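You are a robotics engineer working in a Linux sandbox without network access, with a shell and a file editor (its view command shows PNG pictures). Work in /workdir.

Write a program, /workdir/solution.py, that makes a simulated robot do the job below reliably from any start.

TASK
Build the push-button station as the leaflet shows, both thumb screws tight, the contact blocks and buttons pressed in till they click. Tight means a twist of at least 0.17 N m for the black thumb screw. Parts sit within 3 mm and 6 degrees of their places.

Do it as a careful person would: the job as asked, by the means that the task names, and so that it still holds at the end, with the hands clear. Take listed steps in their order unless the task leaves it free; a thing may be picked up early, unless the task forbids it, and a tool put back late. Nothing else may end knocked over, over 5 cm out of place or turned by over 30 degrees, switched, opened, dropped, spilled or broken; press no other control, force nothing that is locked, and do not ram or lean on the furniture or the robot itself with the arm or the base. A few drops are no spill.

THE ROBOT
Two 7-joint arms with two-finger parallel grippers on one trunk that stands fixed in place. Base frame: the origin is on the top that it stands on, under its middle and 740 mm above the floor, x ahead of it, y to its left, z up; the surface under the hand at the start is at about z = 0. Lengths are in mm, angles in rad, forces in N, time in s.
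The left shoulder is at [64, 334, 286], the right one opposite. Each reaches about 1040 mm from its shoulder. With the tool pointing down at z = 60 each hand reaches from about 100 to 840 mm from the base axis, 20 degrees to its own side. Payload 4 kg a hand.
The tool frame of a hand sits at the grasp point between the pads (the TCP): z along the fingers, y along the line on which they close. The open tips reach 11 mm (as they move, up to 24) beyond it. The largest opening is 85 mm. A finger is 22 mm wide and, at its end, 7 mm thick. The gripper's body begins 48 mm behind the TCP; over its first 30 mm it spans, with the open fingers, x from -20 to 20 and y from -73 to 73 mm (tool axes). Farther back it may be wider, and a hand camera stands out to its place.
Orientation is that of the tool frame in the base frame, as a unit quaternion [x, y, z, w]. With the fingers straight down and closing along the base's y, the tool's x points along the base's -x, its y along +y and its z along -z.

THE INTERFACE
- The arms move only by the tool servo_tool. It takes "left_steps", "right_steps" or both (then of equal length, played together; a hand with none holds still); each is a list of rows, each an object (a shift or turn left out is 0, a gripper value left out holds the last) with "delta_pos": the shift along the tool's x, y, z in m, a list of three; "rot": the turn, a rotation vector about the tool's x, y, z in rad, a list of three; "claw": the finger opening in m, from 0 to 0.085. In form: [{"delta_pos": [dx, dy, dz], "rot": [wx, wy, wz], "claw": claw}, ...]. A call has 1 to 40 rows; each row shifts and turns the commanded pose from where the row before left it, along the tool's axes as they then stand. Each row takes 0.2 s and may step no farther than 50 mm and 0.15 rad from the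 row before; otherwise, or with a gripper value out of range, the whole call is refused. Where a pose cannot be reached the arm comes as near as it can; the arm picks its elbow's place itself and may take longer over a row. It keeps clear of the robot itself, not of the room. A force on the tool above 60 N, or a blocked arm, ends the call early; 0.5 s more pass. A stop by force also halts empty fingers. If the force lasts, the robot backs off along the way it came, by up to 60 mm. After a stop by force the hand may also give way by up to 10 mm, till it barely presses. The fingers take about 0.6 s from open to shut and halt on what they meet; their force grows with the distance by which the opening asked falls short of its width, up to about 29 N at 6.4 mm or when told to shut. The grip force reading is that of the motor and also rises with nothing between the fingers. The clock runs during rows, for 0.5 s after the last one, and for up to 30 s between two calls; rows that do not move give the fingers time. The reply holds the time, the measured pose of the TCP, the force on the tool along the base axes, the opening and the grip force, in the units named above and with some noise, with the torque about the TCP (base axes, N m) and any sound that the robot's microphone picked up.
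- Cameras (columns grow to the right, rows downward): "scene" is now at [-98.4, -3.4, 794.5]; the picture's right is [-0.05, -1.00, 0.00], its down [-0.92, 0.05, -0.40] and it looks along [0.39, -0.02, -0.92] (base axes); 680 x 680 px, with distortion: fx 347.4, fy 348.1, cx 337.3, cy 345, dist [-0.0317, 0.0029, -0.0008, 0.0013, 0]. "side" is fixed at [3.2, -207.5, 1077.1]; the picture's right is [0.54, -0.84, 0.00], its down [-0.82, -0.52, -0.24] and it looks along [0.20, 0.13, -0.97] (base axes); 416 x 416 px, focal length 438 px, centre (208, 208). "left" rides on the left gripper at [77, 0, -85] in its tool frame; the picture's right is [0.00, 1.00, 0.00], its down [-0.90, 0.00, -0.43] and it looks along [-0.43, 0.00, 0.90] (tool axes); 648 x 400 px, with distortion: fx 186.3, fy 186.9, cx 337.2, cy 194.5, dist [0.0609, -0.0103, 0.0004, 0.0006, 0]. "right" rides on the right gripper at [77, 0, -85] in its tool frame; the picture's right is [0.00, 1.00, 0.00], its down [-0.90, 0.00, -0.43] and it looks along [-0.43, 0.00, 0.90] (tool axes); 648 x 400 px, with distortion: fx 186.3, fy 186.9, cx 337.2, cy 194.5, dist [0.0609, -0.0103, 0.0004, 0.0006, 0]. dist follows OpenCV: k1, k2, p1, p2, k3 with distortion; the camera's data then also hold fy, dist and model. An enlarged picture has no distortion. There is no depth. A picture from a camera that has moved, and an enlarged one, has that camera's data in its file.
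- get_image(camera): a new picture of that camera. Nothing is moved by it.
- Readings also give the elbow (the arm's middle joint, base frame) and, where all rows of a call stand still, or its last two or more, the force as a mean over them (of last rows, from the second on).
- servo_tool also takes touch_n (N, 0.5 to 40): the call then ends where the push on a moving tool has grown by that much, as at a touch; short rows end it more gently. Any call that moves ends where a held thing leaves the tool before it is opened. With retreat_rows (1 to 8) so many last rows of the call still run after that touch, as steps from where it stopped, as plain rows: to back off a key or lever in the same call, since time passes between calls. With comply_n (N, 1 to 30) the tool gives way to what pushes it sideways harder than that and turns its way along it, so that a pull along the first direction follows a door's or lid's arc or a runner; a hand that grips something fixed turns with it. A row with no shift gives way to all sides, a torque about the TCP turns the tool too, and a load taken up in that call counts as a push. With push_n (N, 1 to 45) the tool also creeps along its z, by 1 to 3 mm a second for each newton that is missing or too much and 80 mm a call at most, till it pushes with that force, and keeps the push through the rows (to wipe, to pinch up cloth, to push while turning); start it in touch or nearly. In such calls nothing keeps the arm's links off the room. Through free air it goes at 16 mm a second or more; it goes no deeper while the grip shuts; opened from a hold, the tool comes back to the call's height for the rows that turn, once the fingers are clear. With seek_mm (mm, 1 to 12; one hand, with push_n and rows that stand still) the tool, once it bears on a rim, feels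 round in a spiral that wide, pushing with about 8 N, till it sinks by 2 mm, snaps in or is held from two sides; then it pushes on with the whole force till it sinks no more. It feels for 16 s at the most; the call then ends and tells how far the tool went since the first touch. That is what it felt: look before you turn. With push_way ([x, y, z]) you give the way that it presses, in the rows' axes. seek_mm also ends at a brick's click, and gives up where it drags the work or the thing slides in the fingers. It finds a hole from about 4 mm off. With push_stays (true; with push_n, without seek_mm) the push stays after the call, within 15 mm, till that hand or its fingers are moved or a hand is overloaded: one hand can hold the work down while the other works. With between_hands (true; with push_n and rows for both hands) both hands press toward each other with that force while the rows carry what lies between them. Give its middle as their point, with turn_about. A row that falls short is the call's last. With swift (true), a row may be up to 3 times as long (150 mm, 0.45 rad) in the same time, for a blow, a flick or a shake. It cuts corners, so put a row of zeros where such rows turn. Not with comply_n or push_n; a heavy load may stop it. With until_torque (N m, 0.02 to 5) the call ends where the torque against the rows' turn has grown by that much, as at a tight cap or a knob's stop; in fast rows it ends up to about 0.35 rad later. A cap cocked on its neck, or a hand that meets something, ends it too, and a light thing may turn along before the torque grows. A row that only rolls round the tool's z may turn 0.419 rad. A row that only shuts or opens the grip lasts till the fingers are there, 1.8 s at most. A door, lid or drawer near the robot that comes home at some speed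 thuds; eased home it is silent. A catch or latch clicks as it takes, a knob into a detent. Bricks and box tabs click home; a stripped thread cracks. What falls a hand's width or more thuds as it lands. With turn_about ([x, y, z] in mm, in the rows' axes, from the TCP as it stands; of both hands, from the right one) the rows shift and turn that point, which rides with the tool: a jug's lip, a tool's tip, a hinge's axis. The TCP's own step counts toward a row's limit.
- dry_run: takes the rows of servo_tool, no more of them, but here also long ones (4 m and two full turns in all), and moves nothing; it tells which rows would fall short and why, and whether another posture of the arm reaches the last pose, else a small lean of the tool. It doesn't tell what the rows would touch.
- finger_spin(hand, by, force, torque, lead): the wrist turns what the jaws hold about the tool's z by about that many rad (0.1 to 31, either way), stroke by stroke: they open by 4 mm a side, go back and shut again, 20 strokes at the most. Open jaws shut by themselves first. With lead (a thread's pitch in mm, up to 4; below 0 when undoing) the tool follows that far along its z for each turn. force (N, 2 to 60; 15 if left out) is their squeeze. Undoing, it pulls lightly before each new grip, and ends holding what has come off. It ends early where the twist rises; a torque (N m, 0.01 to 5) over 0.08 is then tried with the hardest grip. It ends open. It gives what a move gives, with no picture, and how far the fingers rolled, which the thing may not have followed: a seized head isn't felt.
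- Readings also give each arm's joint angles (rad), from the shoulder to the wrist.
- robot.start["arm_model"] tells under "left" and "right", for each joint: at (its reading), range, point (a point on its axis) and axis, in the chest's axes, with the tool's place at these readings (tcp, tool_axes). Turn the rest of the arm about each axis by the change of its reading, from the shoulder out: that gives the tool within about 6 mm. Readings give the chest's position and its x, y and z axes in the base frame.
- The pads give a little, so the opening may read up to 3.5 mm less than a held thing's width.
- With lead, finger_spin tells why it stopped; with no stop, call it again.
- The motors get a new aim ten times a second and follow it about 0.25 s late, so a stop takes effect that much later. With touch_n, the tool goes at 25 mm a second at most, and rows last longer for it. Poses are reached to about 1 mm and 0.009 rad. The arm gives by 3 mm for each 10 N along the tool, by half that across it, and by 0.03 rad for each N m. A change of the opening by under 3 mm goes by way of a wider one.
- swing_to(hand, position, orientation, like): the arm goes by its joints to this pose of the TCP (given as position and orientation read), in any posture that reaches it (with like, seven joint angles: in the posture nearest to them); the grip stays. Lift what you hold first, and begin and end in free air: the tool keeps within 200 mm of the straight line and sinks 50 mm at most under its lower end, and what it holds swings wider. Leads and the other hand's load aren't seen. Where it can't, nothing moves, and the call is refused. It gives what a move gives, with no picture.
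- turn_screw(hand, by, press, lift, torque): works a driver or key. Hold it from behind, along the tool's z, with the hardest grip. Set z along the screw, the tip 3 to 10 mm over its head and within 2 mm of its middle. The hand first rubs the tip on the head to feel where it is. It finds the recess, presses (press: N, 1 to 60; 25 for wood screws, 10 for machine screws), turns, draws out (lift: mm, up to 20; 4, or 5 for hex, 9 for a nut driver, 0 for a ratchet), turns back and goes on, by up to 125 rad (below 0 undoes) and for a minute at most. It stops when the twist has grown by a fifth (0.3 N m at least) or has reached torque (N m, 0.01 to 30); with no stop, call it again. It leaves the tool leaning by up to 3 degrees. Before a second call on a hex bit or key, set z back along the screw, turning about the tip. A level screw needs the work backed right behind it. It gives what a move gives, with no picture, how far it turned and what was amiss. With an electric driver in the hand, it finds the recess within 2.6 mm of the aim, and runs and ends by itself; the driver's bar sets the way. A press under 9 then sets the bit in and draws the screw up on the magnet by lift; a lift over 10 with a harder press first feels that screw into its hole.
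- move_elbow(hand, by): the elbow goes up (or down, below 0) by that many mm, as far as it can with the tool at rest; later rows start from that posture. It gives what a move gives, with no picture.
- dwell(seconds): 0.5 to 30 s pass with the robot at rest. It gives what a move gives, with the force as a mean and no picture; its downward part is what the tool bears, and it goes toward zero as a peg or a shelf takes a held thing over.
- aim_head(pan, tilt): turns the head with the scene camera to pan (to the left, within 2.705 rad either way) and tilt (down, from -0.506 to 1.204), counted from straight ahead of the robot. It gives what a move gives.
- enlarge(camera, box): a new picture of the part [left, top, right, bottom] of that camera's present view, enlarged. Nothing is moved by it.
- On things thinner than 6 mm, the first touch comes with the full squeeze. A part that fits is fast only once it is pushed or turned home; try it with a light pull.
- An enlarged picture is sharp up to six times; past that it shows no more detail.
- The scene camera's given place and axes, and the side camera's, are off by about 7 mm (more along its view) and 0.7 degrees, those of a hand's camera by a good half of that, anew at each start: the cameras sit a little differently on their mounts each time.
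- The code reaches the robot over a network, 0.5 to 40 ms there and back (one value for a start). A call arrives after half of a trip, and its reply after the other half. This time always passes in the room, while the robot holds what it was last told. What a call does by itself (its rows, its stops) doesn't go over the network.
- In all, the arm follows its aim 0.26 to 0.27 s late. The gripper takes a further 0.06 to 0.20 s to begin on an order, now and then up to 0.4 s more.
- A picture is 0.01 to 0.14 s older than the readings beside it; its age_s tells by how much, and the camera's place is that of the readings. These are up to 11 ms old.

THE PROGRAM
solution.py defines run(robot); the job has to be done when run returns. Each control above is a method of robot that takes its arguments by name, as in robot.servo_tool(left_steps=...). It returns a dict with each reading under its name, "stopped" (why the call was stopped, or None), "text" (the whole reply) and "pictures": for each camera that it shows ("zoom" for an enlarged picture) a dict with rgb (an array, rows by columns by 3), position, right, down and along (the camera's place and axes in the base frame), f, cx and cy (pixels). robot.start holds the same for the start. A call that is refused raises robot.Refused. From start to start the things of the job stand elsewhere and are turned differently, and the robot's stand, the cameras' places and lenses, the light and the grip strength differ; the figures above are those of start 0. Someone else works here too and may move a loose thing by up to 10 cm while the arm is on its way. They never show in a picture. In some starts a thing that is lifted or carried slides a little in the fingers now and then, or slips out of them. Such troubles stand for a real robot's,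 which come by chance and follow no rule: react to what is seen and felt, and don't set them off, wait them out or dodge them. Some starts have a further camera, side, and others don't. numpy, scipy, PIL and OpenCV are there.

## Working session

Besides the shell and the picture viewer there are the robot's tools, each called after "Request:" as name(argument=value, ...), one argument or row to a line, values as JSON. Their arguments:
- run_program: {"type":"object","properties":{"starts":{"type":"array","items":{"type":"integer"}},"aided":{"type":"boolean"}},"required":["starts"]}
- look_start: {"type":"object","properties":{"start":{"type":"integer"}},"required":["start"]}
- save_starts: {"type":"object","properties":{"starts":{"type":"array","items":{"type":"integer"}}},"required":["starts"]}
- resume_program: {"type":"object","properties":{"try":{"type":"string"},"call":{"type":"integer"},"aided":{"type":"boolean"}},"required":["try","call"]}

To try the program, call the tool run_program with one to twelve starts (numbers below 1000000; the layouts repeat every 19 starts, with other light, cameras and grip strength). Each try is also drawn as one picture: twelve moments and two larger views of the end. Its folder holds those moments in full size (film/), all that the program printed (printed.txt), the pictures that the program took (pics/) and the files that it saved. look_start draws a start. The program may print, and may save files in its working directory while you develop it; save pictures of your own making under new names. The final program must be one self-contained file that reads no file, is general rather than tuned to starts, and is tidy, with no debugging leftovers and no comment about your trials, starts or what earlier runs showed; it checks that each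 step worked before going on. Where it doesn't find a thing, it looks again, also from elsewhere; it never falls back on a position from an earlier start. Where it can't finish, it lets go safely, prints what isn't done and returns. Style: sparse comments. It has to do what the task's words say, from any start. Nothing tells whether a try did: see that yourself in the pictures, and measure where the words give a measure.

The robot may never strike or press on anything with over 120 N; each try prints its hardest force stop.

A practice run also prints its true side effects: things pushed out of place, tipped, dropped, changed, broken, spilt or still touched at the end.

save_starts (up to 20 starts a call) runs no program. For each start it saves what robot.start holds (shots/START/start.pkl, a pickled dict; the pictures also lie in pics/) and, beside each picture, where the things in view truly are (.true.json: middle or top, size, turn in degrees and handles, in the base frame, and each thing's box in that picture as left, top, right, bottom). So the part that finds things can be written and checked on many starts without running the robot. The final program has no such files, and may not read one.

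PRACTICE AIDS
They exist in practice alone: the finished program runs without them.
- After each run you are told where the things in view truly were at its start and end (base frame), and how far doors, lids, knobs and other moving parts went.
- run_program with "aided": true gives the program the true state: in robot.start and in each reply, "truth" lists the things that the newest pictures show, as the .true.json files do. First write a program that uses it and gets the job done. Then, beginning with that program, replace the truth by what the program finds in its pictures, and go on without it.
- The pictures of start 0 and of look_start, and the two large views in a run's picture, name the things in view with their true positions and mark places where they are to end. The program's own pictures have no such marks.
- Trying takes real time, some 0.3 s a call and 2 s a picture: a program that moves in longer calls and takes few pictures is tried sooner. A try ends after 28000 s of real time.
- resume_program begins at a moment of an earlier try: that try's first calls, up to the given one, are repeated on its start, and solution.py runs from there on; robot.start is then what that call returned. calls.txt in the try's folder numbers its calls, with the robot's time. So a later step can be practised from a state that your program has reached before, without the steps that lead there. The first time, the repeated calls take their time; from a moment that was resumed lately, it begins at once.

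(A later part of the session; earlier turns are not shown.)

```bash
cd /workdir && ls && wc -l src/*.py dev/*.py && cat dev/build.sh && cat dev/flip.py && cat dev/spy.py
```

```text
__pycache__
dev
pics
runs
shots
solution.py
src
src_bak1
start0
v
    81 src/10_geometry.py
   279 src/20_shapes.py
   370 src/30_vision.py
   426 src/40_arm.py
   284 src/42_plans.py
   332 src/45_eyes.py
   452 src/50_job.py
    29 dev/ba0.py
    42 dev/base0.py
    15 dev/brd.py
    17 dev/brd2.py
    16 dev/cal1.py
    31 dev/cal2.py
    11 dev/chk.py
    42 dev/col1.py
    72 dev/collect.py
    16 dev/dbg1.py
    14 dev/dbg2.py
    51 dev/dims.py
    13 dev/fit1.py
    27 dev/flip.py
    28 dev/grid.py
    18 dev/inh.py
    44 dev/kin0.py
    18 dev/leaf.py
    53 dev/lib.py
    38 dev/m1.py
    76 dev/man1.py
    53 dev/mock.py
    14 dev/mont.py
     5 dev/prof.py
    26 dev/rec1.py
    26 dev/room.py
    45 dev/side.py
    21 dev/side2.py
   125 dev/spy.py
     3 dev/stop3.py
    32 dev/sur1.py
    19 dev/t1.py
    10 dev/t2.py
     9 dev/t3.py
    11 dev/t4.py
    13 dev/tile.py
    16 dev/top.py
    13 dev/truth.py
    14 dev/truths.py
    29 dev/vw.py
  3379 total
#!/bin/bash
cd /workdir; cat src/*.py "$@" > solution.py; python3 -m py_compile solution.py && wc -l solution.py

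# dev: first turn parts over with the robot itself, then do only their slots
def _flip(job,kind):
    body=job.body;t=job.eyes.loose(kind)[0]
    slot=[s for s in job.slots if s.kind==kind][0]
    plan=job.approach(slot);job.take(plan)
    real=Planner.takers
    def takers(self,grasp,grip):
        giver,options=apply(inv(grip),hand_points(round(grasp.width+8))),[]
        for taker in grasps(self.thing.kind):
            if abs(taker.lean)>3 and taker.fits:
                gap=min(box_distances(hand_boxes(round(taker.width+12)),apply(inv(taker.T@shift(z=z)),giver).T).min() for z in(0,-20))
                if gap>5: options.append((taker.demerit+cramped(gap,20)/2,taker))
        return sorted(options,key=lambda o:o[0])[:6]
    Planner.takers=takers
    try: h=job.hand_over(plan.reach.hand)
    finally: Planner.takers=real
    job.lay_aside(h)
_prep=Job.prepare
def _prepare(self):
    _prep(self)
    self.slots=[s for s in self.slots if s.sort=='cover' or s.kind=='red plate']
    for k in('cover','red plate'):
        if not self.attempt(_flip,self,k): self.attempt(self.recover)
Job.prepare=_prepare
def _advance(self,slot,_a=Job.advance):
    return _a(self,slot)


# ---- development logging
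import pickle as _pk, time as _tm, traceback as _tb, functools as _ft, sys as _sys
np.set_printoptions(precision=1,suppress=True,linewidth=250)
_log=open('log.txt','w'); _views=[]; _S={'n':0,'job':None,'calls':0,'t0':_tm.time()}
def L(*a):
    j=_S['job']; print(f"{_S['calls']:4d} {j.body.reply['time'] if j else 0:6.0f}",*a,file=_log,flush=True)
def _P(T): return f"{T[:3,3]} t{np.degrees(tilt_of(T)):.1f} y{np.degrees(yaw_of(T)):.1f}"
def _wrap(cls,name,after=None,before=None):
    f=getattr(cls,name)
    @_ft.wraps(f)
    def g(self,*a,**k):
        c=before(self,*a,**k) if before else None
        r=f(self,*a,**k)
        if after: after(self,r,c,*a,**k)
        return r
    setattr(cls,name,g)
def _view(self,v,c,name,*a,**k):
    _S['v']=v
    _views.append(dict(name=name,jpg=cv2.imencode('.jpg',v.rgb[...,::-1],[1,95])[1],f=v.f,centre=v.centre,base=v.base.copy(),mount=v.camera.mount.copy(),table=v.camera.table,width=v.width,
        joints={h:self.body.joints(h) for h in HANDS},widths={h:self.body.width(h) for h in HANDS},by=_sys._getframe(2).f_code.co_name,args=(a,k),
        things=[(t.kind,t.T.copy(),t.fitted,t.held) for t in self.room.things],edges=self.room.table.copy()))
_wrap(Eyes,'view',_view)
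def V(*show):
    _views[-1]['show']=[(k,T.copy()) for k,T in show]; return f'v{len(_views)-1}'
_Match=Match.__init__
_oldrefine=refine
def refine(*a,**k):
    r=_oldrefine(*a,**k); _S['sup']=r[1][0]; return r
_oldalign=align
def align(*a,**k):
    r=_oldalign(*a,**k); _S['al']=r; return r
_oldrec=recognise
def recognise(*a,**k):
    r=_oldrec(*a,**k); _S['rec']=r; return r
def _m(m): return f"{m.kind} {m.middle} t{np.degrees(tilt_of(m.T)):.0f} s{m.support:.2f} c{m.colour:.0f} sc{m.score:.0f}"
_wrap(Eyes,'adopt',lambda s,r,c,name,spot,kinds,seen:L('adopt',name,V((_S['rec'][0].kind,_S['rec'][0].T)),'TAKEN '+_m(seen[-1]) if len(seen)>c else 'no '+_m(_S['rec'][0])),lambda s,n,sp,k,seen:len(seen))
_wrap(Eyes,'scan',lambda s,r,c,name,spot,rad:L('scan',name,f'v{c[1]}',spot,'gone',[t.kind for t in c[0] if t not in s.room.things],'missing',s.missing()),lambda s,*a:(list(s.room.things),len(_views)))
_wrap(Eyes,'refresh',lambda s,r,c,h,t:L('refresh',V((t.kind,_S['rec'][0].T)),r,_m(_S['rec'][0]),'moved',t.middle-c),lambda s,h,t:t.middle)
_wrap(Eyes,'confirm',lambda s,r,c,h,t:L('confirm',V((t.kind,t.T)),r,f"s{_S['sup']:.2f}",'moved',t.middle-c),lambda s,h,t:t.middle)
def _inh(s,r,c,h):
    l=s.body.load[h];n=inv(l.grasp.T);mid=l.thing.shape.middle
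    L('in_hand',V((l.thing.kind,s.body.tool(h)@l.grip)),r,'change',apply(l.grip,mid)-apply(c,mid),np.degrees(rotvec(l.grip@inv(c))),'vs nominal',apply(l.grip,mid)-apply(n,mid),np.degrees(rotvec(l.grip@inv(n))),[f"{m.support:.2f}/{m.score:.0f}" for m in _S['ms']],'w',s.body.width(h))
def _inh0(s,h): _S['ms']=[]; return s.body.load[h].grip
_S['ms']=[]
def _mm(s,r,c,*a,**k): _S['ms']=_S['ms'][-7:]+[s]
_wrap(Match,'__init__',_mm)
_wrap(Eyes,'in_hand',_inh,_inh0)
_wrap(Eyes,'station',lambda s,r,c,h,sp:L('station',V(*[(t.kind,t.T) for t in [s.box]+[u for u in s.all('cover') if u.fitted]]),r,np.array2string(_S['al'][0]*[1,1,57.3,1,1,57.3],precision=2),np.round(_S['al'][1],2).tolist()))
_wrap(Eyes,'seat',lambda s,r,c,h,t:L('seat',V((t.kind,t.T if r is None else r)),t.kind,f"s{_S['sup']:.2f}",None if r is None else _P(inv(s.box.T)@r)))
_wrap(Eyes,'calibrate',lambda s,r,c,h,vs:L('calibrate',h,V(('box',s.box.T)),_P(s.box.T),(inv(c)@s.cameras[h].mount)[:3,3],np.degrees(rotvec(inv(c)@s.cameras[h].mount)),[f"{m.support:.2f}" for m in _S['ms']]),lambda s,h,v:s.cameras[h].mount)
_wrap(Eyes,'furnish',lambda s,r,c:L('furnish',s.room.table[:,2],'box',_P(r.T),f'{r.support:.2f}',[f'{t.kind} {_P(t.T)} s{t.support:.2f}' for t in s.room.things if t.sort in('board','leaflet')]))
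_oldplan=plan_for
def plan_for(body,parts,goal):
    t=_tm.time();p=_oldplan(body,parts,goal)
    L('PLAN',p and f"{p.thing.kind} {p.reach.hand} cost {p.cost:.1f}/{p.reach.cost:.1f} w{p.grasp.width}+{p.reach.opening-p.grasp.width:.0f} lean {np.degrees(p.grasp.lean):.0f} slant {np.degrees(lean_of(p.reach.T)):.0f} {p.purpose} at {p.thing.middle}",f'{_tm.time()-t:.1f}s');return p
def _trim(s,r,c,h,T,within=.3): (within<.6) and L('trim',_S['calls']-c[0],'from',c[1],'to',np.array2string((s.tool(h)-T)[:3,3],precision=2),f'{np.degrees(apart(s.tool(h),T)[1]):.2f}deg')
_wrap(Body,'trim',_trim,lambda s,h,T,within=.3:(_S['calls'],(s.tool(h)-T)[:3,3]))
def _txt(r): return ' / '.join(l for l in r['text'].splitlines() if not l.startswith(('left','right','time','chest','head','truth','scene','side')))[:330]
def _where(s,h):
    j=_S['job'];l=s.load[h];return _P(inv(j.eyes.box.T)@s.tool(h)@(l.grip if l else DOWN))
_wrap(Body,'push',lambda s,r,c,h,f,n,**k:L('push',f,k or '',_where(s,h),'F',s.force(h),'w',s.width(h),_txt(s.reply)))
def _glide(s,r,c,h,T,step=30,touch=None):
    if r: L('touch','left',np.round(apart(s.tool(h),T)[0],1),_where(s,h),'F',s.force(h))
_wrap(Body,'glide',_glide)
for _n in ('take','deliver','lay_aside','fasten','recover','hunt','review','put_down','hand_over'):
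    _wrap(Job,_n,None,lambda s,*a,_n=_n,**k:L('==',_n,*[getattr(x,'name','') for x in a]))
_wrap(Job,'advance',lambda s,r,c,slot:L('== end',slot.name,'part',bool(slot.part),'done',slot.done,f"real {_tm.time()-_S['t0']:.0f}"))
_wrap(Trouble,'__init__',lambda s,r,c,*a:L('TROUBLE',*a))
class _Robot:
    def __init__(s,r): s.r=r; s.start=r.start; s.Refused=r.Refused
    def __getattr__(s,n):
        def f(**k):
            _S['calls']+=1
            try: r=getattr(s.r,n)(**k)
            except s.Refused as e: L('REFUSED',n,str(e)[:200]); raise
            if n=='finger_spin':
                b=_S['job'].body;h=k['hand'];q=b.joints(h)[6];b.reply=r;L('spin',k['by'],_where(b,h),'j7',q,r[h+'_joint angles'][6],'w',b.width(h),_txt(r))
            elif n=='dry_run':
                if 'short' in r['text']: L('dry',r['text'][:250])
            elif n!='enlarge' and 'push_n' not in k and _txt(r).strip() and not ('touch_n' in k and 'heard' not in r['text']) and n!='aim_head': L('said',n,_txt(r))
            return r
        return f
import io as _io
_G=globals()
class _Pk(_pk.Pickler):
    def persistent_id(s,o):
        if isinstance(o,Shape): return ('shape',[k for k in SHAPES if SHAPES[k] is o][0])
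        if isinstance(o,_Robot): return ('robot',0)
        if isinstance(o,type) and _G.get(o.__name__) is o and o.__module__==Job.__module__: return ('cls',o.__name__)
class _Un(_pk.Unpickler):
    def persistent_load(s,p): return SHAPES[p[1]] if p[0]=='shape' else _S['robot'] if p[0]=='robot' else _G[p[1]]
def _dump(s,slot):
    s.body.reply={k:v for k,v in s.body.reply.items() if k!='pictures'}
    try:
        with open(f"state_{_S['calls']}.pkl",'wb') as f: _Pk(f).dump(s)
    except Exception as e: L('dump failed',e)
    L('== begin',slot.name,'try',slot.tries)
_wrap(Job,'advance',None,_dump)
def _attempt(self,step,*a):
    try: step(*a)
    except Exception as e:
        print(f"{_S['calls']} {[getattr(x,'name','') for x in a]} {step.__name__}: {e!r}"[:200])
        if not isinstance(e,Trouble): L('EXCEPTION',_tb.format_exc())
        return False
    return True
Job.attempt=_attempt
_wrap(Body,'can_reach',lambda s,r,c,re:r or L('BARRED',re.hand,_P(re.T)))
_wrap(Eyes,'search_station',lambda s,r,c,n,k:L('search_station',k,f'v{len(_views)-1}',[_m(t) for t in s.loose(k) if isinstance(t,Match)]))
_wrap(Eyes,'find_station',lambda s,r,c:L('find_station',V(('box',s.box.T)),_P(s.box.T)))
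_wrap(Job,'__init__',lambda s,r,c,robot:_S.update(job=s))
TRIES=7
_oldrun=run
def run(robot):
    _S['robot']=_Robot(robot)
    try:
        if 'RESUME' in _G:
            job=_S['job']=_Un(open(RESUME,'rb')).load()
            for s in job.slots: s.tries=0
            job.work();print('undone',[s.name for s in job.undone()])
        else: _oldrun(_S['robot'])
    except Exception: _tb.print_exc(limit=-4); L(_tb.format_exc())
    L('END',f"real {_tm.time()-_S['t0']:.0f}")
    _pk.dump(dict(views=_views,start={k:v for k,v in robot.start.items() if k not in('pictures','truth')}),open('views.pkl','wb'))
```

```bash
cd /workdir && cat src/10_geometry.py src/20_shapes.py
```

```text
"""Builds the push-button station: contact blocks, cover, thumb screws, legend plates, buttons.

Lengths are in mm, angles in rad, poses are 4 x 4 matrices. The frame of the box and of the parts
in it has x to the right and y to the back, as seen from the side marked FRONT.
"""
from collections import namedtuple
from functools import cache, cached_property, lru_cache, partial
from itertools import accumulate, islice, product

import cv2
import numpy as np
from scipy.optimize import least_squares
from scipy.spatial import ConvexHull, cKDTree
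from scipy.spatial.transform import Rotation

# ---------------------------------------------------------------- poses

DOWN = np.diag([-1.0, 1.0, -1.0, 1.0])
HANDS = ("left", "right")


def pose(position=(0, 0, 0), axes=np.eye(3)):
    T = np.eye(4)
    T[:3, :3], T[:3, 3] = axes, position
    return T


def shift(x=0.0, y=0.0, z=0.0):
    return pose((x, y, z))


def turn(x=0.0, y=0.0, z=0.0):
    return pose(axes=cv2.Rodrigues(np.array([x, y, z], float))[0])


def inv(T):
    return pose(-T[:3, 3] @ T[:3, :3], T[:3, :3].T)


def apply(T, points):
    return np.asarray(points, float) @ T[:3, :3].T + T[:3, 3]


def unit(v):
    return v / np.maximum(np.linalg.norm(v, axis=-1, keepdims=True), 1e-9)


def rotvec(T):
    sine = np.array([T[2, 1] - T[1, 2], T[0, 2] - T[2, 0], T[1, 0] - T[0, 1]]) / 2
    size, cosine = np.sqrt(sine @ sine), (T[0, 0] + T[1, 1] + T[2, 2] - 1) / 2
    if cosine < -0.9:
        return Rotation.from_matrix(T[:3, :3]).as_rotvec()
    return sine * np.arctan2(size, cosine) / max(size, 1e-12)


def tilt_of(T):
    return np.arccos(np.clip(T[2, 2], -1, 1))


def yaw_of(T):
    return np.arctan2(T[1, 0] - T[0, 1], T[0, 0] + T[1, 1])


def levelled(T):
    return shift(*T[:3, 3]) @ turn(z=yaw_of(T))


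def apart(A, B):
    return np.linalg.norm(A[:3, 3] - B[:3, 3]), np.linalg.norm(rotvec(inv(A) @ B))


def between(A, B, part):
    return pose(A[:3, 3] + part * (B[:3, 3] - A[:3, 3]), (A @ turn(*part * rotvec(inv(A) @ B)))[:3, :3])


def sphere_points(count):
    z = 1 - (2 * np.arange(count) + 1) / count
    angle = np.arange(count) * np.pi * (3 - np.sqrt(5))
    return np.c_[np.sqrt(1 - z * z) * np.cos(angle), np.sqrt(1 - z * z) * np.sin(angle), z]


# ---------------------------------------------------------------- shapes

SIGHTS = sphere_points(160)
PAINTS = ("own", "black", "pale", "yellow", "wood")


def rectangle(width, depth, x=0.0, y=0.0):
    return np.array([[-1, -1], [1, -1], [1, 1], [-1, 1]]) * [width / 2, depth / 2] + [x, y]


def circle(radius, x=0.0, y=0.0, sides=48):
    angle = np.arange(sides) * 2 * np.pi / sides
    return radius * np.c_[np.cos(angle), np.sin(angle)] + [x, y]


def walk(outline, step, trim=0.0):
    """Evenly spaced points on a closed outline and the directions there, sparing the corners."""
    sides = np.roll(outline, -1, 0) - outline
    lengths = np.linalg.norm(sides, axis=1)
    starts = np.r_[0, np.cumsum(lengths)]
    count = max(int(starts[-1] / step), 12)
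    s = (np.arange(count) + 0.5) * starts[-1] / count
    i = np.searchsorted(starts, s) - 1
    keep = (np.minimum(s - starts[i], starts[i + 1] - s) >= trim) | (len(outline) > 12)
    along = unit(sides[i])
    return (outline[i] + along * (s - starts[i])[:, None])[keep], along[keep]


def lifted(points, z):
    return np.c_[points, np.broadcast_to(z, len(points))]


def prism_planes(outline, low, high):
    outline = outline[::3] if len(outline) > 16 else outline
    normals = unit(np.roll(outline, -1, 0) - outline) @ [[0, -1], [1, 0]]
    planes = np.r_[np.c_[lifted(normals, 0), (normals * outline).sum(1)], [[0, 0, 1, high], [0, 0, -1, -low]]]
    return planes[np.minimum(np.arange(18), len(planes) - 1)]


def hidden(planes, eye, points, slack=0.25):
    """Which points lie behind or in one of these convex solids, as seen from the eye."""
    room = planes[..., 3] - slack - planes[..., :3] @ eye
    rate = ((points - eye) @ planes[..., :3].reshape(-1, 3).T).reshape(len(points), *room.shape)
    t = room / np.where(np.abs(rate) < 1e-9, 1e-9, rate)
    enter = np.where(rate <= -1e-9, t, 0).max(2)
    leave = np.where(rate > -1e-9, t, 1).min(2)
    return (enter < np.minimum(leave, 1)).any(1)


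class Shape:
    """Painted convex solids with the edges that a camera sees on them."""

    def __init__(self, step, fine=1.0, symmetry=1):
        self.step, self.fine, self.symmetry = step, fine, symmetry
        self.solids, self.lines, self.drums, self.holes = [], [], [], []

    def edge(self, outline, z, trim=1.0):
        points, along = walk(outline, self.fine, trim)
        self.lines.append(np.c_[lifted(points, z), lifted(along, 0)])
        return self

    def hole(self, outline, z):
        self.holes.append(outline.astype(np.float32))
        return self.edge(outline, z)

    def prism(self, outline, low, high, paint, edges="top bottom sides", trim=1.0):
        self.solids.append((outline, low, high, paint))
        for name, z in (("top", high), ("bottom", low)):
            if name in edges:
                self.edge(outline, z, trim)
        if "sides" in edges:
            for corner, z in product(outline, np.arange(low + 1, high - 0.5, self.fine)):
                self.lines.append(np.array([[*corner, z, 0, 0, 1]]))
        return self

    def drum(self, radius, low, high, paint, edges="top bottom sides", x=0.0, y=0.0):
        if "sides" in edges:
            self.drums.append((radius, np.arange(low + 0.7, high - 0.5, self.fine), np.array([x, y])))
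        return self.prism(circle(radius, x, y), low, high, paint, edges.replace("sides", ""))

    @cached_property
    def planes(self):
        return np.array([prism_planes(*solid[:3]) for solid in self.solids])

    @cached_property
    def skin(self):
        """Surface points, their normals and their paints."""
        rows, paints = [], []
        for outline, low, high, paint in self.solids:
            rim, along = walk(outline, self.step)
            count = max(round((high - low) / self.step), 1)
            faces = [np.c_[lifted(rim, z), lifted(along @ [[0, -1], [1, 0]], 0)]
                     for z in low + (np.arange(count) + 0.5) * (high - low) / count]
            spans = [np.linspace(a, b, 2 * max(round((b - a) / self.step), 1) + 1)[1::2]
                     for a, b in zip(outline.min(0), outline.max(0))]
            flat = np.array([p for p in product(*spans) if cv2.pointPolygonTest(outline.astype(np.float32), p, False) > 0
                             and all(cv2.pointPolygonTest(hole, p, False) < 0 for hole in self.holes)]).reshape(-1, 2)
            faces += [np.c_[lifted(flat, z), np.tile([0, 0, up], (len(flat), 1))] for z, up in ((high, 1), (low, -1))]
            rows += faces
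            paints += [paint] * sum(map(len, faces))
        rows = np.concatenate(rows)
        outside = ((rows[:, :3] + 0.3 * rows[:, 3:]) @ self.planes[..., :3].transpose(0, 2, 1)
                   - self.planes[:, None, :, 3]).max(2).min(0) > 0
        return rows[outside, :3], rows[outside, 3:], np.array(paints)[outside]

    @cached_property
    def hull(self):
        """Points that fingers must keep off."""
        rims = [lifted(np.r_[walk(outline, self.step)[0], outline[::1 + len(outline) // 12]], z)
                for outline, low, high, _ in self.solids for z in (low, high)]
        return np.concatenate([self.skin[0]] + rims)

    @cached_property
    def middle(self):
        return (self.hull.min(0) + self.hull.max(0)) / 2

    @cached_property
    def radius(self):
        return np.linalg.norm(self.hull - self.middle, axis=1).max()

    @cached_property
    def aspects(self):
        """For each of SIGHTS: a sample of the visible skin with its paints and area, and of the edges with their length."""
        def sample(weights):
            return np.searchsorted(np.cumsum(weights), (np.arange(72) + 0.5) / 72 * weights.sum()) % len(weights)

        points, normals, paints = (a[self.skin[2] != ""] for a in self.skin)
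        some, found = np.sort(np.random.default_rng(0).permutation(len(points))[:300]), []
        for way in SIGHTS:
            areas = np.maximum(normals[some] @ way, 0) * self.step ** 2 * len(points) / len(some)
            areas[areas > 0] *= ~hidden(self.planes, way * 2000, points[some[areas > 0]])
            rows = self.edges(way * 2000, 2)
            lengths = np.sqrt(np.maximum(1 - (rows[:, 3:] @ way) ** 2, 0)) * 2 * self.fine
            skin, rows = some[sample(areas)], rows[sample(lengths)]
            found.append((points[skin] - self.middle, [PAINTS.index(p) for p in paints[skin]], areas.sum(),
                          rows[:, :3] - self.middle, rows[:, 3:], lengths.sum()))
        return [np.array(a, int if i == 1 else np.float32) for i, a in enumerate(zip(*found))]

    @cached_property
    def corners(self):
        rims = np.concatenate([lifted(outline, z) for outline, low, high, _ in self.solids for z in (low, high)])
        return rims[ConvexHull(rims).vertices]

    @cached_property
    def creases(self):
        return np.concatenate(self.lines)

    def edges(self, eye, every=1):
        """Edge points and directions that are in sight from the eye, with the outlines of round parts."""
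        rows = [self.creases]
        for radius, levels, centre in self.drums:
            off = eye[:2] - centre
            if np.hypot(*off) > 1.05 * radius:
                for angle in np.arctan2(off[1], off[0]) + np.array([-1, 1]) * np.arccos(radius / np.hypot(*off)):
                    xy = centre + radius * np.array([np.cos(angle), np.sin(angle)])
                    rows.append(np.array([[*xy, z, 0, 0, 1] for z in levels]))
        rows = np.concatenate(rows)[::every]
        return rows[~hidden(self.planes, eye, rows[:, :3])]


SEATS, SEAT_Y, SCREW_X = (-48.0, 0.0, 48.0), -5.0, 87.0
BOX_FLOOR, BOX_TOP, BOARD_TOP = 8.0, 50.0, 10.0
COVER_LIP, COVER_TOP = 4.0, 12.0
PLATE_HOLE, PLATE_TOP, PLATE_REST = -6.6, 5.0, 16.8
STEM, SHANK = 20.0, 14.0
LEAFLET_LEAN = turn(x=np.radians(63))


def box_shape():
    shape = Shape(3, 2.5).prism(rectangle(219.4, 103.2), 0, 4.2, "", "top", 4)
    for wall in (rectangle(153, 2.8, 0, -27.6), rectangle(153, 2.8, 0, 27.6),
                 rectangle(21.7, 58, -87.15), rectangle(21.7, 58, 87.15),
                 np.array([[-76.3, -26.2], [-66.3, -26.2], [-76.3, -16.2]])):
        shape.prism(wall, 4, BOX_TOP, "yellow", "")
    shape.prism(rectangle(152.6, 52.4), 4, BOX_FLOOR, "yellow", "").edge(rectangle(195.5, 57.8), BOX_TOP, 5)
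    shape.edge(np.array([[-66.3, -26.2], [76.3, -26.2], [76.3, 26.2], [-76.3, 26.2], [-76.3, -16.2]]), BOX_TOP)
    for x in (-SCREW_X, SCREW_X):
        shape.edge(circle(2.8, x), BOX_TOP)
    for x in SEATS:
        shape.edge(rectangle(28.4, 40.5, x, SEAT_Y), 13)
    return shape


def cover_shape():
    shape = Shape(3, 2).prism(rectangle(195.8, 57.8), COVER_LIP, 11.4, "pale", "top", 5)
    shape.edge(rectangle(195.8, 57.8), COVER_LIP, 5)
    for side in (-1, 1):
        shape.prism(rectangle(151.4, 2.2, 0, 24.5 * side), 0, COVER_LIP, "pale", "")
        shape.prism(rectangle(2.2, 46.8, 74.6 * side), 0, COVER_LIP, "pale", "")
    for x, y in ((75.7, 25.6), (73.5, 23.4)):
        shape.edge(np.array([[9 - x, -y], [x, -y], [x, y], [-x, y], [-x, 9 - y]]), 0)
    shape.edge(np.array([[-95, -26], [-79, -26], [-95, -14.6]]), COVER_TOP)
    for x in (-SCREW_X, SCREW_X):
        shape.edge(circle(3.1, x), COVER_TOP).edge(circle(3.1, x), COVER_LIP)
    for x in SEATS:
        shape.hole(circle(11.6, x, SEAT_Y), COVER_TOP).edge(circle(11.6, x, SEAT_Y), COVER_LIP)
        shape.edge(rectangle(37.6, 48.7, x, 1.5), COVER_TOP + 2, 2)
    return shape


def block_shape():
    shape = Shape(2.5, symmetry=2).prism(rectangle(21.9, 33.9), 0, 12.2, "black", "bottom sides")
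    shape.prism(rectangle(21.8, 33.8), 12.2, 27.9, "own").prism(rectangle(9, 9), 27.9, 33.3, "pale", "top")
    return shape.drum(2.85, 27.9, 29.5, "pale", "top", y=11.5).drum(2.85, 27.9, 29.5, "pale", "top", y=-11.5)


def screw_shape():
    shape = Shape(2, symmetry=0).drum(2.3, 0, SHANK, "", "bottom sides").drum(5.4, SHANK, 20, "", "bottom sides")
    return shape.drum(11.25, 20, 32, "black")


def plate_shape():
    shape = Shape(2.5).prism(rectangle(35.8, 46.8), 0, PLATE_TOP, "own").hole(circle(11.7, 0, PLATE_HOLE), PLATE_TOP)
    shape.prism(rectangle(35.8, 11.8, 0, 17.5), PLATE_TOP, 9.7, "own", "top sides")
    return shape.prism(rectangle(33.1, 9.7, 0, 17.5), 9.7, 9.8, "pale", "top")


def button_shape(mushroom):
    shape = Shape(2.5, symmetry=0).drum(11, 0.4, STEM, "black").drum(15, STEM, 31.2, "").drum(13.9, 31.2, 33, "", "top")
    if mushroom:
        return shape.drum(11, 33, 36.5, "own", "sides").drum(17.4, 36.5, 45.7, "own").drum(14.4, 45.7, 48.8, "own", "top")
    return shape.drum(11.8, 33, 34, "own", "top")


def contact_board_shape():
    shape = Shape(4, 5).prism(rectangle(230, 200), 0, BOARD_TOP, "wood", "top", 4)
    for y in (-76, -20):
        shape.drum(8, BOARD_TOP, 25, "wood", "top", -82.2, y).edge(circle(3.6, -82.2, y), 25)
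    return shape


def button_board_shape():
    shape = Shape(4, 5).prism(rectangle(210, 200), 0, BOARD_TOP, "wood", "top", 4)
    for x in (-68, 0, 68):
        shape.drum(17, BOARD_TOP, 31, "wood", "top", x, 45).edge(circle(13, x, 45), 31)
        shape.prism(rectangle(34, 30, x, -53.5), BOARD_TOP, PLATE_REST - 0.5, "", "")
    return shape


def leaflet_shape():
    return Shape(10, 8).prism(rectangle(420, 297, 0, 148.5), -3, 0, "pale", "top", 8)


COLOURS = ("green", "red", "blue")
SHAPES = {"box": box_shape(), "cover": cover_shape(), "screw": screw_shape(), "leaflet": leaflet_shape(),
          "contact board": contact_board_shape(), "button board": button_board_shape(), "red button": button_shape(True),
          **dict.fromkeys(("green button", "blue button"), button_shape(False)),
          **dict.fromkeys(("green block", "red block"), block_shape()),
          **dict.fromkeys(("green plate", "red plate", "blue plate"), plate_shape())}

# The ways in which each sort of part can lie, the upright one first.
RESTS = {sort: [turn(x=np.radians(x)) @ turn(y=np.radians(y)) for x, y in ways] for sort, ways in {
    "block": ((0, 0), (0, 90), (90, 0), (180, 0)), "screw": ((0, 0), (66, 0), (90, 0), (180, 0)),
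    "button": ((0, 0), (86, 0), (180, 0)), "plate": ((0, 0), (-90, 0), (0, 90), (0, -90), (188, 0)),
    "cover": ((0, 0), (180, 0))}.items()}


class Thing:
    def __init__(self, kind, T):
        self.kind, self.T = kind, T
        self.fitted = self.held = self.shifted = False
        self.shape, self.sort = SHAPES[kind], kind.split()[-1]
        if self.shape.symmetry == 0:
            level = np.cross([0, 0, 1], T[:3, 2]) if abs(T[2, 2]) < 0.99 else np.cross([0, 1, 0], T[:3, 2])
            self.T = pose(T[:3, 3], np.c_[unit(level), np.cross(T[:3, 2], unit(level)), T[:3, 2]])

    @property
    def loose(self):
        return self.sort in RESTS and not self.fitted and not self.held

    @property
    def middle(self):
        return apply(self.T, self.shape.middle)

    @property
    def corners(self):
        return apply(self.T, self.shape.corners)
```

```bash
cd /workdir && cat src/30_vision.py
```

```text
# ---------------------------------------------------------------- pictures

def camera_pose(picture):
    return pose(picture["position"], np.transpose([picture["right"], picture["down"], picture["along"]]))


def twist(x):
    return shift(*x[:3]) @ turn(*x[3:6])


def box_planes(boxes):
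    normals = np.r_[np.eye(3), -np.eye(3)]
    return np.array([np.c_[normals, np.r_[high, -low]][np.arange(18) % 6] for low, high in boxes])


def ramp(x, low, high):
    return np.clip((x - low) / (high - low), 0, 1)


def tones(rgb):
    """Red and blue against green, and brightness, all as logarithms."""
    r, g, b = cv2.split(np.log(rgb.astype(np.float32) + 8))
    return cv2.merge([r - g, b - g, np.maximum(np.maximum(r, g), b)])


def table_tone(tone, guess, share):
    tone = tone[::3, ::3].reshape(-1, 3)
    for window in ([0.17, 0.13, 0.8], [0.07, 0.06, 0.7]):
        close = (np.abs(tone - guess) < window).all(1)
        if close.mean() > share:
            guess = np.median(tone[close], axis=0)
    return guess


def paint_maps(rgb, table):
    """How much each pixel looks like each paint, from 0 to 1, with the green table top as the reference."""
    tone = tones(cv2.GaussianBlur(rgb, (0, 0), 0.6))
    p, q, light = cv2.split(tone - np.float32([table[0] + 0.3, table[1] + 0.13, table_tone(tone, table, 0.15)[2]]))
    lit, neutral = ramp(light, -1.3, -0.9), ramp(np.hypot(p, 1.3 * q), 0.2, 0.13)
    maps = {"red": ramp(p, 0.25, 0.5) * ramp(q + 0.6 * p, -0.1, 0.1) * lit,
            "green": ramp(-q, 0.2, 0.32) * ramp(-p, 0.05, 0.2) * lit,
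            "blue": ramp(q, 0.1, 0.25) * lit,
            "yellow": ramp(-q, 0.4, 0.6) * ramp(p, 0, 0.1) * ramp(-q - p, 0, 0.2),
            "wood": ramp(np.hypot(p - 0.11, 0.7 * (q + 0.27)), 0.14, 0.09) * lit,
            "table": ramp(np.hypot(0.6 * (p + 0.3), q + 0.13), 0.12, 0.07) * lit,
            "pale": neutral * ramp(light, -0.8, -0.5)}
    dark = ramp(-light, 0.55, 0.85) * (1 - np.maximum(np.maximum(maps["red"], maps["green"]), maps["blue"]))
    return {**maps, "black": np.maximum(dark, 0.55 * neutral * ramp(light, 0.5, 0)), "dark": dark}


class Camera:
    def __init__(self, picture, base):
        self.mount = inv(base) @ camera_pose(picture)
        self.f, self.centre = picture["f"], np.array([picture["cx"], picture["cy"]])
        self.size = np.array(picture["rgb"].shape[1::-1])
        self.table = table_tone(tones(picture["rgb"]), np.array([-0.3, -0.17, 4.8]), 0.05)


class View:
    """An enlarged picture. Its camera sits on the base: a hand's tool frame, or the head.

    width is that hand's opening; blind lists solids of the robot that may be in the way.
    """

    def __init__(self, picture, camera, base, width=None, blind=()):
        self.rgb, self.f, self.centre = picture["rgb"], picture["f"], np.array([picture["cx"], picture["cy"]])
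        self.camera, self.base, self.width, self.blind = camera, base, width, blind
        self.size = np.array(self.rgb.shape[1::-1])

    @property
    def T(self):
        return self.base @ self.camera.mount

    def project(self, local):
        return local[..., :2] / np.maximum(local[..., 2:], 1) * self.f + self.centre

    def pixels(self, points):
        return self.project(apply(inv(self.T), points))

    def grain(self, point):
        """Millimetres to the pixel at this point."""
        return max(apply(inv(self.T), point)[2], 30) / self.f

    def ground(self, pixels, z):
        rays = lifted((np.reshape(pixels, (-1, 2)) - self.centre) / self.f, 1) @ self.T[:3, :3].T
        return self.T[:3, 3] + rays * ((z - self.T[2, 3]) / np.minimum(rays[:, 2], -1e-3))[:, None]

    def inside(self, pixels, margin=3):
        return ((pixels > margin) & (pixels < self.size - 1 - margin)).all(-1)

    def covered(self, points, things):
        """Which points the hand or these things hide."""
        eye, mask = self.T[:3, 3], np.zeros(len(points), bool)
        solids = [(thing.T, thing.shape.planes) for thing in things]
        if self.width is not None:
            solids.append((self.base, box_planes(hand_boxes(round(self.width))[:8])))
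        for T, planes in solids:
            mask |= hidden(planes, apply(inv(T), eye), apply(inv(T), points))
        if len(self.blind):
            columns, rows = np.clip(self.pixels(points), 0, self.size - 1).astype(int).T
            mask |= self.silhouette(self.blind)[rows, columns]
        return mask

    def silhouette(self, solids, scale=1.0):
        """The mask of some convex solids, each given by its corners."""
        mask = np.zeros(np.round(self.size[::-1] * scale).astype(int), np.uint8)
        for corners in solids:
            local = apply(inv(self.T), corners)
            if local[:, 2].max() > 5:
                pixels = np.clip((self.project(local[local[:, 2] > 5]) + 0.5) * scale - 0.5, -2e4, 2e4)
                cv2.fillConvexPoly(mask, cv2.convexHull(np.round(pixels).astype(np.int32)), 1)
        return mask > 0

    @property
    def robot(self):
        hand = [] if self.width is None else apply(self.base, hand_boxes(round(self.width))[:8, CORNERS, [0, 1, 2]])
        return [*hand, *self.blind]

    @cached_property
    def slopes(self):
        smooth = cv2.GaussianBlur(self.rgb.astype(np.float32), (0, 0), 1.0)
        return [cv2.Sobel(smooth, -1, dx, 1 - dx, scale=1 / 8) for dx in (1, 0)]

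    @cached_property
    def noise(self):
        return float(np.median(np.linalg.norm(self.slopes[0][::3, ::3], axis=2)))


class Marks:
    """The picture's edges that lie near a shape's edges."""

    def __init__(self, view, shape, T, reach, others=()):
        relative = inv(view.T) @ T
        rows = shape.edges(inv(relative)[:3, 3])
        local = apply(relative, rows[:, :3])
        pixels = view.project(local)
        along = view.project(local + 0.1 * rows[:, 3:6] @ relative[:3, :3].T) - pixels
        keep = view.inside(pixels) & (local[:, 2] > 20) & (np.linalg.norm(along, axis=1) * local[:, 2] > 0.03 * view.f)
        keep[keep] = ~view.covered(apply(T, rows[keep, :3]), others)
        self.view, self.rows, self.share = view, rows[keep], keep.mean()
        self.pixels, self.normals = pixels[keep], unit(along[keep]) @ [[0, 1], [-1, 0]]
        self.grain = view.grain(apply(T, shape.middle))
        self.offsets, self.strengths = np.zeros((0, 1)), np.zeros((0, 1))
        if keep.any():
            self.find_edges(int(np.clip(reach / self.grain, 4, 40)))

    def find_edges(self, span):
        steps = np.arange(-span, span + 1)
        spots = (self.pixels[:, None] + steps[:, None] * self.normals[:, None]).astype(np.float32)
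        dx, dy = (cv2.remap(slope, spots, None, cv2.INTER_LINEAR) for slope in self.view.slopes)
        nx, ny = self.normals.T[:, :, None, None].astype(np.float32)
        across, along = np.linalg.norm(dx * nx + dy * ny, axis=2), np.linalg.norm(dy * nx - dx * ny, axis=2)
        before, here, after = across[:, :-2], across[:, 1:-1], across[:, 2:]
        floor = 0.7 + 1.8 * self.view.noise
        peaks = (here >= before) & (here > after) & (here > floor) & (here > 1.6 * along[:, 1:-1])
        offsets = steps[1:-1] + 0.5 * (before - after) / np.minimum(before - 2 * here + after, -1e-6)
        strengths = np.where(peaks, np.sqrt(np.clip((here - floor) / 8, 0, 1)), 0)
        best = np.argsort(-strengths, axis=1)[:, :6]
        self.offsets = np.take_along_axis(np.where(peaks, offsets, 0), best, 1) * self.grain
        self.strengths = np.take_along_axis(strengths, best, 1)

    def places(self, relative):
        """How far each edge point lies across its edge from where it was sought."""
        pixels = self.view.project(apply(relative, self.rows[:, :3]))
        return ((pixels - self.pixels) * self.normals).sum(1) * self.grain

    def pull(self, places, blur):
        """Each point's distance from the edges next to it, and how likely it is to have one."""
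        gaps = self.offsets - places[:, None]
        weights = self.strengths * np.exp(-0.5 * (gaps / max(blur, 0.9 * self.grain)) ** 2)
        total = weights.sum(1)
        return (weights * gaps).sum(1) / (total + 1e-9), total / (total + 0.2)

    def support(self, relative):
        gaps = np.abs(self.offsets - self.places(relative)[:, None])
        return np.minimum(1.8 * self.strengths * (gaps < max(0.4, 1.3 * self.grain)), 1).max(1)


def align(sights, model, spread, blur=1.2):
    """Fit parameters so that edges meet edges.

    sights lists (view, shape, things in the way); model(x) gives for each of them the camera's pose
    and the shape's pose; spread is how far each parameter may be from zero.
    Returns the parameters and the share of edge points that the pictures bear out in each sight.
    """
    def relatives(x):
        return [inv(camera) @ T for camera, T in model(x)]

    x, spread = np.zeros(len(spread)), np.array(spread, float)
    for blurs in (blur * np.array([1, 1, 0.8, 0.8, 0.6, 0.6]), np.geomspace(max(blur / 2, 0.3), 0.2, 7)):
        marks = [Marks(view, shape, view.T @ relative, 3 * blurs[0], others)
                 for (view, shape, others), relative in zip(sights, relatives(x))]
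        places = lambda x: [m.places(relative) for m, relative in zip(marks, relatives(x))]
        now = places(x)
        start, base = x.copy(), np.concatenate(now)
        J = np.transpose([np.concatenate(places(x + 0.01 * step)) - base for step in np.diag(spread)]) * 100
        for width in blurs:
            gaps, weights = map(np.concatenate, zip(*(m.pull(p, width) for m, p in zip(marks, now))))
            weights = weights / np.concatenate([np.full(len(m.rows), max(width, m.grain) ** 2 * 6) for m in marks])
            x = x + spread * np.linalg.solve(J.T * weights @ J + np.eye(len(x)), J.T @ (weights * gaps) - x / spread)
            now = np.split(base + J @ ((x - start) / spread), np.cumsum([len(m.rows) for m in marks])[:-1])
    return x, [m.support(relative).sum() / max(len(m.rows), 25) for m, relative in zip(marks, relatives(x))]


def refine(views, shape, T, spread=(5, 5, 5, 0.2, 0.2, 0.2), others=(), blur=1.2):
    """The pose near T that fits these views best, and its support in each. The spread is in the base's axes."""
    middle = shift(*apply(T, shape.middle))
    moved = lambda x: middle @ twist(x) @ inv(middle) @ T
    x, support = align([(view, shape, others) for view in views], lambda x: [(view.T, moved(x)) for view in views],
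                       spread, blur)
    return moved(x), support


class Clues:
    """Coarse maps of a view on which many poses can be scored at once."""

    def __init__(self, view, point, grain, others=()):
        self.view, self.depth = view, view.grain(point) * view.f
        self.scale = min(view.grain(point) / grain, 1.0)
        self.unit = grain / 0.6
        self.size = np.round(view.size * self.scale).astype(int)
        self.free = ~view.silhouette([*view.robot, *others], self.scale)
        small = cv2.resize(view.rgb, tuple(self.size), interpolation=cv2.INTER_AREA)
        self.paints = paint_maps(small, view.camera.table)
        small = cv2.GaussianBlur(np.log(small.astype(np.float32) + 30), (0, 0), 0.6)
        dx, dy = (cv2.Sobel(small, -1, d, 1 - d, scale=1000 / 8) for d in (1, 0))
        best = (dx * dx + dy * dy).argmax(2)[..., None]
        dx, dy = (np.take_along_axis(d, best, 2)[..., 0] for d in (dx, dy))
        edges = (cv2.Canny(dx.astype(np.int16), dy.astype(np.int16), 14, 28, L2gradient=True) > 0) & self.free
        angle = np.arctan2(dx, -dy)
        self.gaps = [cv2.distanceTransform(np.uint8(~edges | (np.abs(np.cos(angle - way)) < 0.92)), cv2.DIST_L2, 3)
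                     for way in np.arange(8) * np.pi / 8]
        self.maps = {}

    def framed(self, maps):
        return np.pad(np.int8(100 * np.array(maps) * self.free), ((0, 0), (1, 1), (1, 1)))

    def nearness(self, blur):
        if blur not in self.maps:
            maps = (1 / (1 + (np.minimum(gap, 99) / blur) ** 2) for gap in self.gaps)
            self.maps[blur] = self.framed([near - 0.15 - 0.6 * cv2.blur(near, (31, 31)) for near in maps])
        return self.maps[blur]

    def colouring(self, colour):
        if colour not in self.maps:
            self.maps[colour] = self.framed([2 * self.paints.get(paint, self.paints["pale"]) - 1 for paint in (colour, *PAINTS[1:])])
        return self.maps[colour]

    def spots(self, local):
        pixels = np.clip((self.view.project(local) + 0.5) * self.scale + 1, 0, self.size + 1).astype(int)
        return pixels[..., 1], pixels[..., 0]

    def score(self, kind, axes, middles, blur):
        """The evidence for each pose: in colours (square millimetres), and in edges (weighted to match)."""
        skin, paints, area, points, ways, length = SHAPES[kind].aspects
        camera = self.view.T
        turns = (axes.transpose(0, 2, 1) @ camera[:3, :3]).astype(np.float32)
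        places = ((middles - camera[:3, 3]) @ camera[:3, :3]).astype(np.float32)[:, None]
        sight = (-(turns @ places.transpose(0, 2, 1))[..., 0] @ SIGHTS.T).argmax(1)
        size = self.depth / np.maximum(places[:, 0, 2], 30)
        colours = self.colouring(kind.split()[0])[(paints[sight], *self.spots(skin[sight] @ turns + places))]
        local, along = points[sight] @ turns + places, ways[sight] @ turns
        along = along[..., :2] * local[..., 2:] - local[..., :2] * along[..., 2:]
        bins = np.round(np.arctan2(along[..., 1], along[..., 0]) * (8 / np.pi)).astype(int) % 8
        edges = self.nearness(blur)[(bins, *self.spots(local))]
        return colours.mean(1) / 100 * area[sight] * size ** 2, edges.mean(1) / 20 * length[sight] * size * self.unit


def search(clues, kind, starts, moves, turns, heights=None, keep=3):
    """The best-scoring poses near the given ones, by a random search whose steps shrink.

    moves and turns are the first steps along and about the base's axes. With heights, each pose is
    slid along its line of sight till its lowest point lies in that range.
    """
    shape, eye, random = SHAPES[kind], clues.view.T[:3, 3], np.random.default_rng(0)
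    corners = (shape.corners - shape.middle)[::1 + len(shape.corners) // 48]

    def scored(axes, middles, blur):
        if heights is not None:
            lowest = middles[:, 2] + (axes[:, 2] @ corners.T).min(1)
            middles = middles + (eye - middles) * ((np.clip(lowest, *heights) - lowest) / (eye[2] - middles[:, 2]))[:, None]
        return axes, middles, sum(clues.score(kind, axes, middles, blur))

    starts = np.array(starts)
    axes, middles, scores = scored(starts[:, :3, :3], starts[:, :3, :3] @ shape.middle + starts[:, :3, 3], 5)
    for size, blur, count in ((1, 5, 24), (0.8, 5, 24), (0.6, 3, 16), (0.45, 3, 12), (0.35, 3, 10),
                              (0.25, 1.5, 8), (0.2, 1.5, 6), (0.15, 1.5, 5), (0.1, 1.5, 4)):
        chosen = distinct(shape, axes, middles, scores, count, 3 * size * clues.unit + 1)
        tries = 600 // len(chosen)
        steps = random.normal(size=(len(chosen), tries, 6)) * size * random.uniform(0.3, 1, (len(chosen), tries, 1))
        steps[:, 0], steps[:, 1::2, 3:5] = 0, 0
        spun = Rotation.from_rotvec((steps[..., 3:] * turns).reshape(-1, 3)).as_matrix()
        axes, middles, scores = scored(spun @ axes[chosen].repeat(tries, 0),
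                                       (middles[chosen, None] + steps[..., :3] * moves).reshape(-1, 3), blur)
        best = scores.reshape(-1, tries).argmax(1) + np.arange(len(chosen)) * tries
        axes, middles, scores = axes[best], middles[best], scores[best]
    return [pose(middles[i] - axes[i] @ shape.middle, axes[i]) for i in distinct(shape, axes, middles, scores, keep, 1.5)]


def distinct(shape, axes, middles, scores, count, gap):
    """The best poses that differ from each other."""
    marks = np.c_[middles, 0.6 * shape.radius * axes[:, :, 2], 0.6 * shape.radius * axes[:, :, 0] * (shape.symmetry > 0)]
    scores, chosen = scores.astype(float), []
    while len(chosen) < count and np.isfinite(scores.max()):
        chosen.append(scores.argmax())
        scores[np.linalg.norm(marks - marks[chosen[-1]], axis=1) < gap] = -np.inf
    return chosen


class Match(Thing):
    """A thing as found in a view, with how well it fits there."""

    def __init__(self, clues, kind, T, spread, others=()):
        T, (self.support,) = refine([clues.view], SHAPES[kind], T, spread, others, 1.2 * clues.unit)
        super().__init__(kind, T)
        scores = {twin: [float(part[0]) for part in clues.score(twin, self.T[None, :3, :3], self.middle[None], 1.5)]
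                  for twin in SHAPES if SHAPES[twin] is self.shape}
        self.colour, self.score = scores[kind][0], sum(scores[kind]) * self.support
        self.miscoloured = max(scores.values())[0] > self.colour + 250


def strongest(matches):
    return max(matches, key=lambda match: match.score)


def resting(kind, spot):
    """Poses of a part in all the ways that it can lie, round a spot."""
    shape, sort = SHAPES[kind], kind.split()[-1]
    offsets = 0.4 * shape.radius * np.r_[[[0, 0]], circle(1, sides=6), circle(0.5, sides=3)]
    poses = np.array([turn(z=yaw) @ rest @ shift(*-shape.middle)
                      for rest in RESTS[sort] for yaw in np.arange(24) * np.pi / 12]).repeat(len(offsets), 0)
    poses[:, :3, 3] += np.resize(lifted(offsets, 0), (len(poses), 3)) + spot
    return poses


def laid(match, clues, others):
    """The match, stood straight on its foot or its head if it nearly does and that fits about as well."""
    axis = match.T[:3, 2] * np.sign(match.T[2, 2])
    if match.sort == "cover" or axis[2] < (0.99 if match.shape.symmetry else 0.96):
        return match
    T = shift(*match.middle) @ turn(*np.cross(axis, [0, 0, 1])) @ shift(*-match.middle) @ match.T
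    straight = Match(clues, match.kind, T, (3, 3, 3, 1e-4, 1e-4, 0.1), others)
    foot = straight.T[2, 3] if axis @ match.T[:3, 2] > 0 else straight.corners[:, 2].min()
    rise = min((level - foot for level in (0, BOARD_TOP, PLATE_REST * (match.sort == "plate"))), key=abs)
    if abs(rise) < 3:
        sight = clues.view.T[:3, 3] - straight.middle
        straight = Match(clues, match.kind, shift(*sight * rise / sight[2]) @ straight.T, (2, 2, 0.05, 1e-4, 1e-4, 0.05), others)
    straight.score *= 1.15
    return max(match, straight, key=lambda option: option.score)


def recognise(view, kinds, spot, heights, others=()):
    """The best matches for a part of one of these kinds that lies about the spot, best first."""
    def fitted(kind, T):
        return laid(Match(clues, kind, T, (3, 3, 3, 0.1, 0.1, 0.1), others), clues, others)

    large = "cover" in kinds
    column, line = np.clip(view.pixels(spot), 0, view.size - 1).astype(int)
    beside = [thing.corners for thing in others if not view.silhouette([thing.corners])[line, column]]
    clues = Clues(view, spot, 1.0 if large else 0.6, beside)
    moves, turns = ([12, 12, 4], [0.15] * 3) if large else ([5, 5, 4], [0.25] * 3)
    matches = [fitted(kind, T) for kind in kinds for T in search(clues, kind, resting(kind, spot), moves, turns, heights, 2)]
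    best = strongest(matches)
    if best.shape.symmetry == 1 and 0.4 < best.support < 0.9:
        middle = shift(*best.shape.middle)
        starts = [best.T @ middle @ turn(*flip) @ inv(middle) for flip in np.r_[np.eye(3) * np.pi, [[0, 0, 0]]]]
        matches += [fitted(best.kind, T) for start in starts for T in search(clues, best.kind, [start], [4, 4, 4], [0.1] * 3, heights, 1)]
    return sorted(matches, key=lambda match: -match.score)
```

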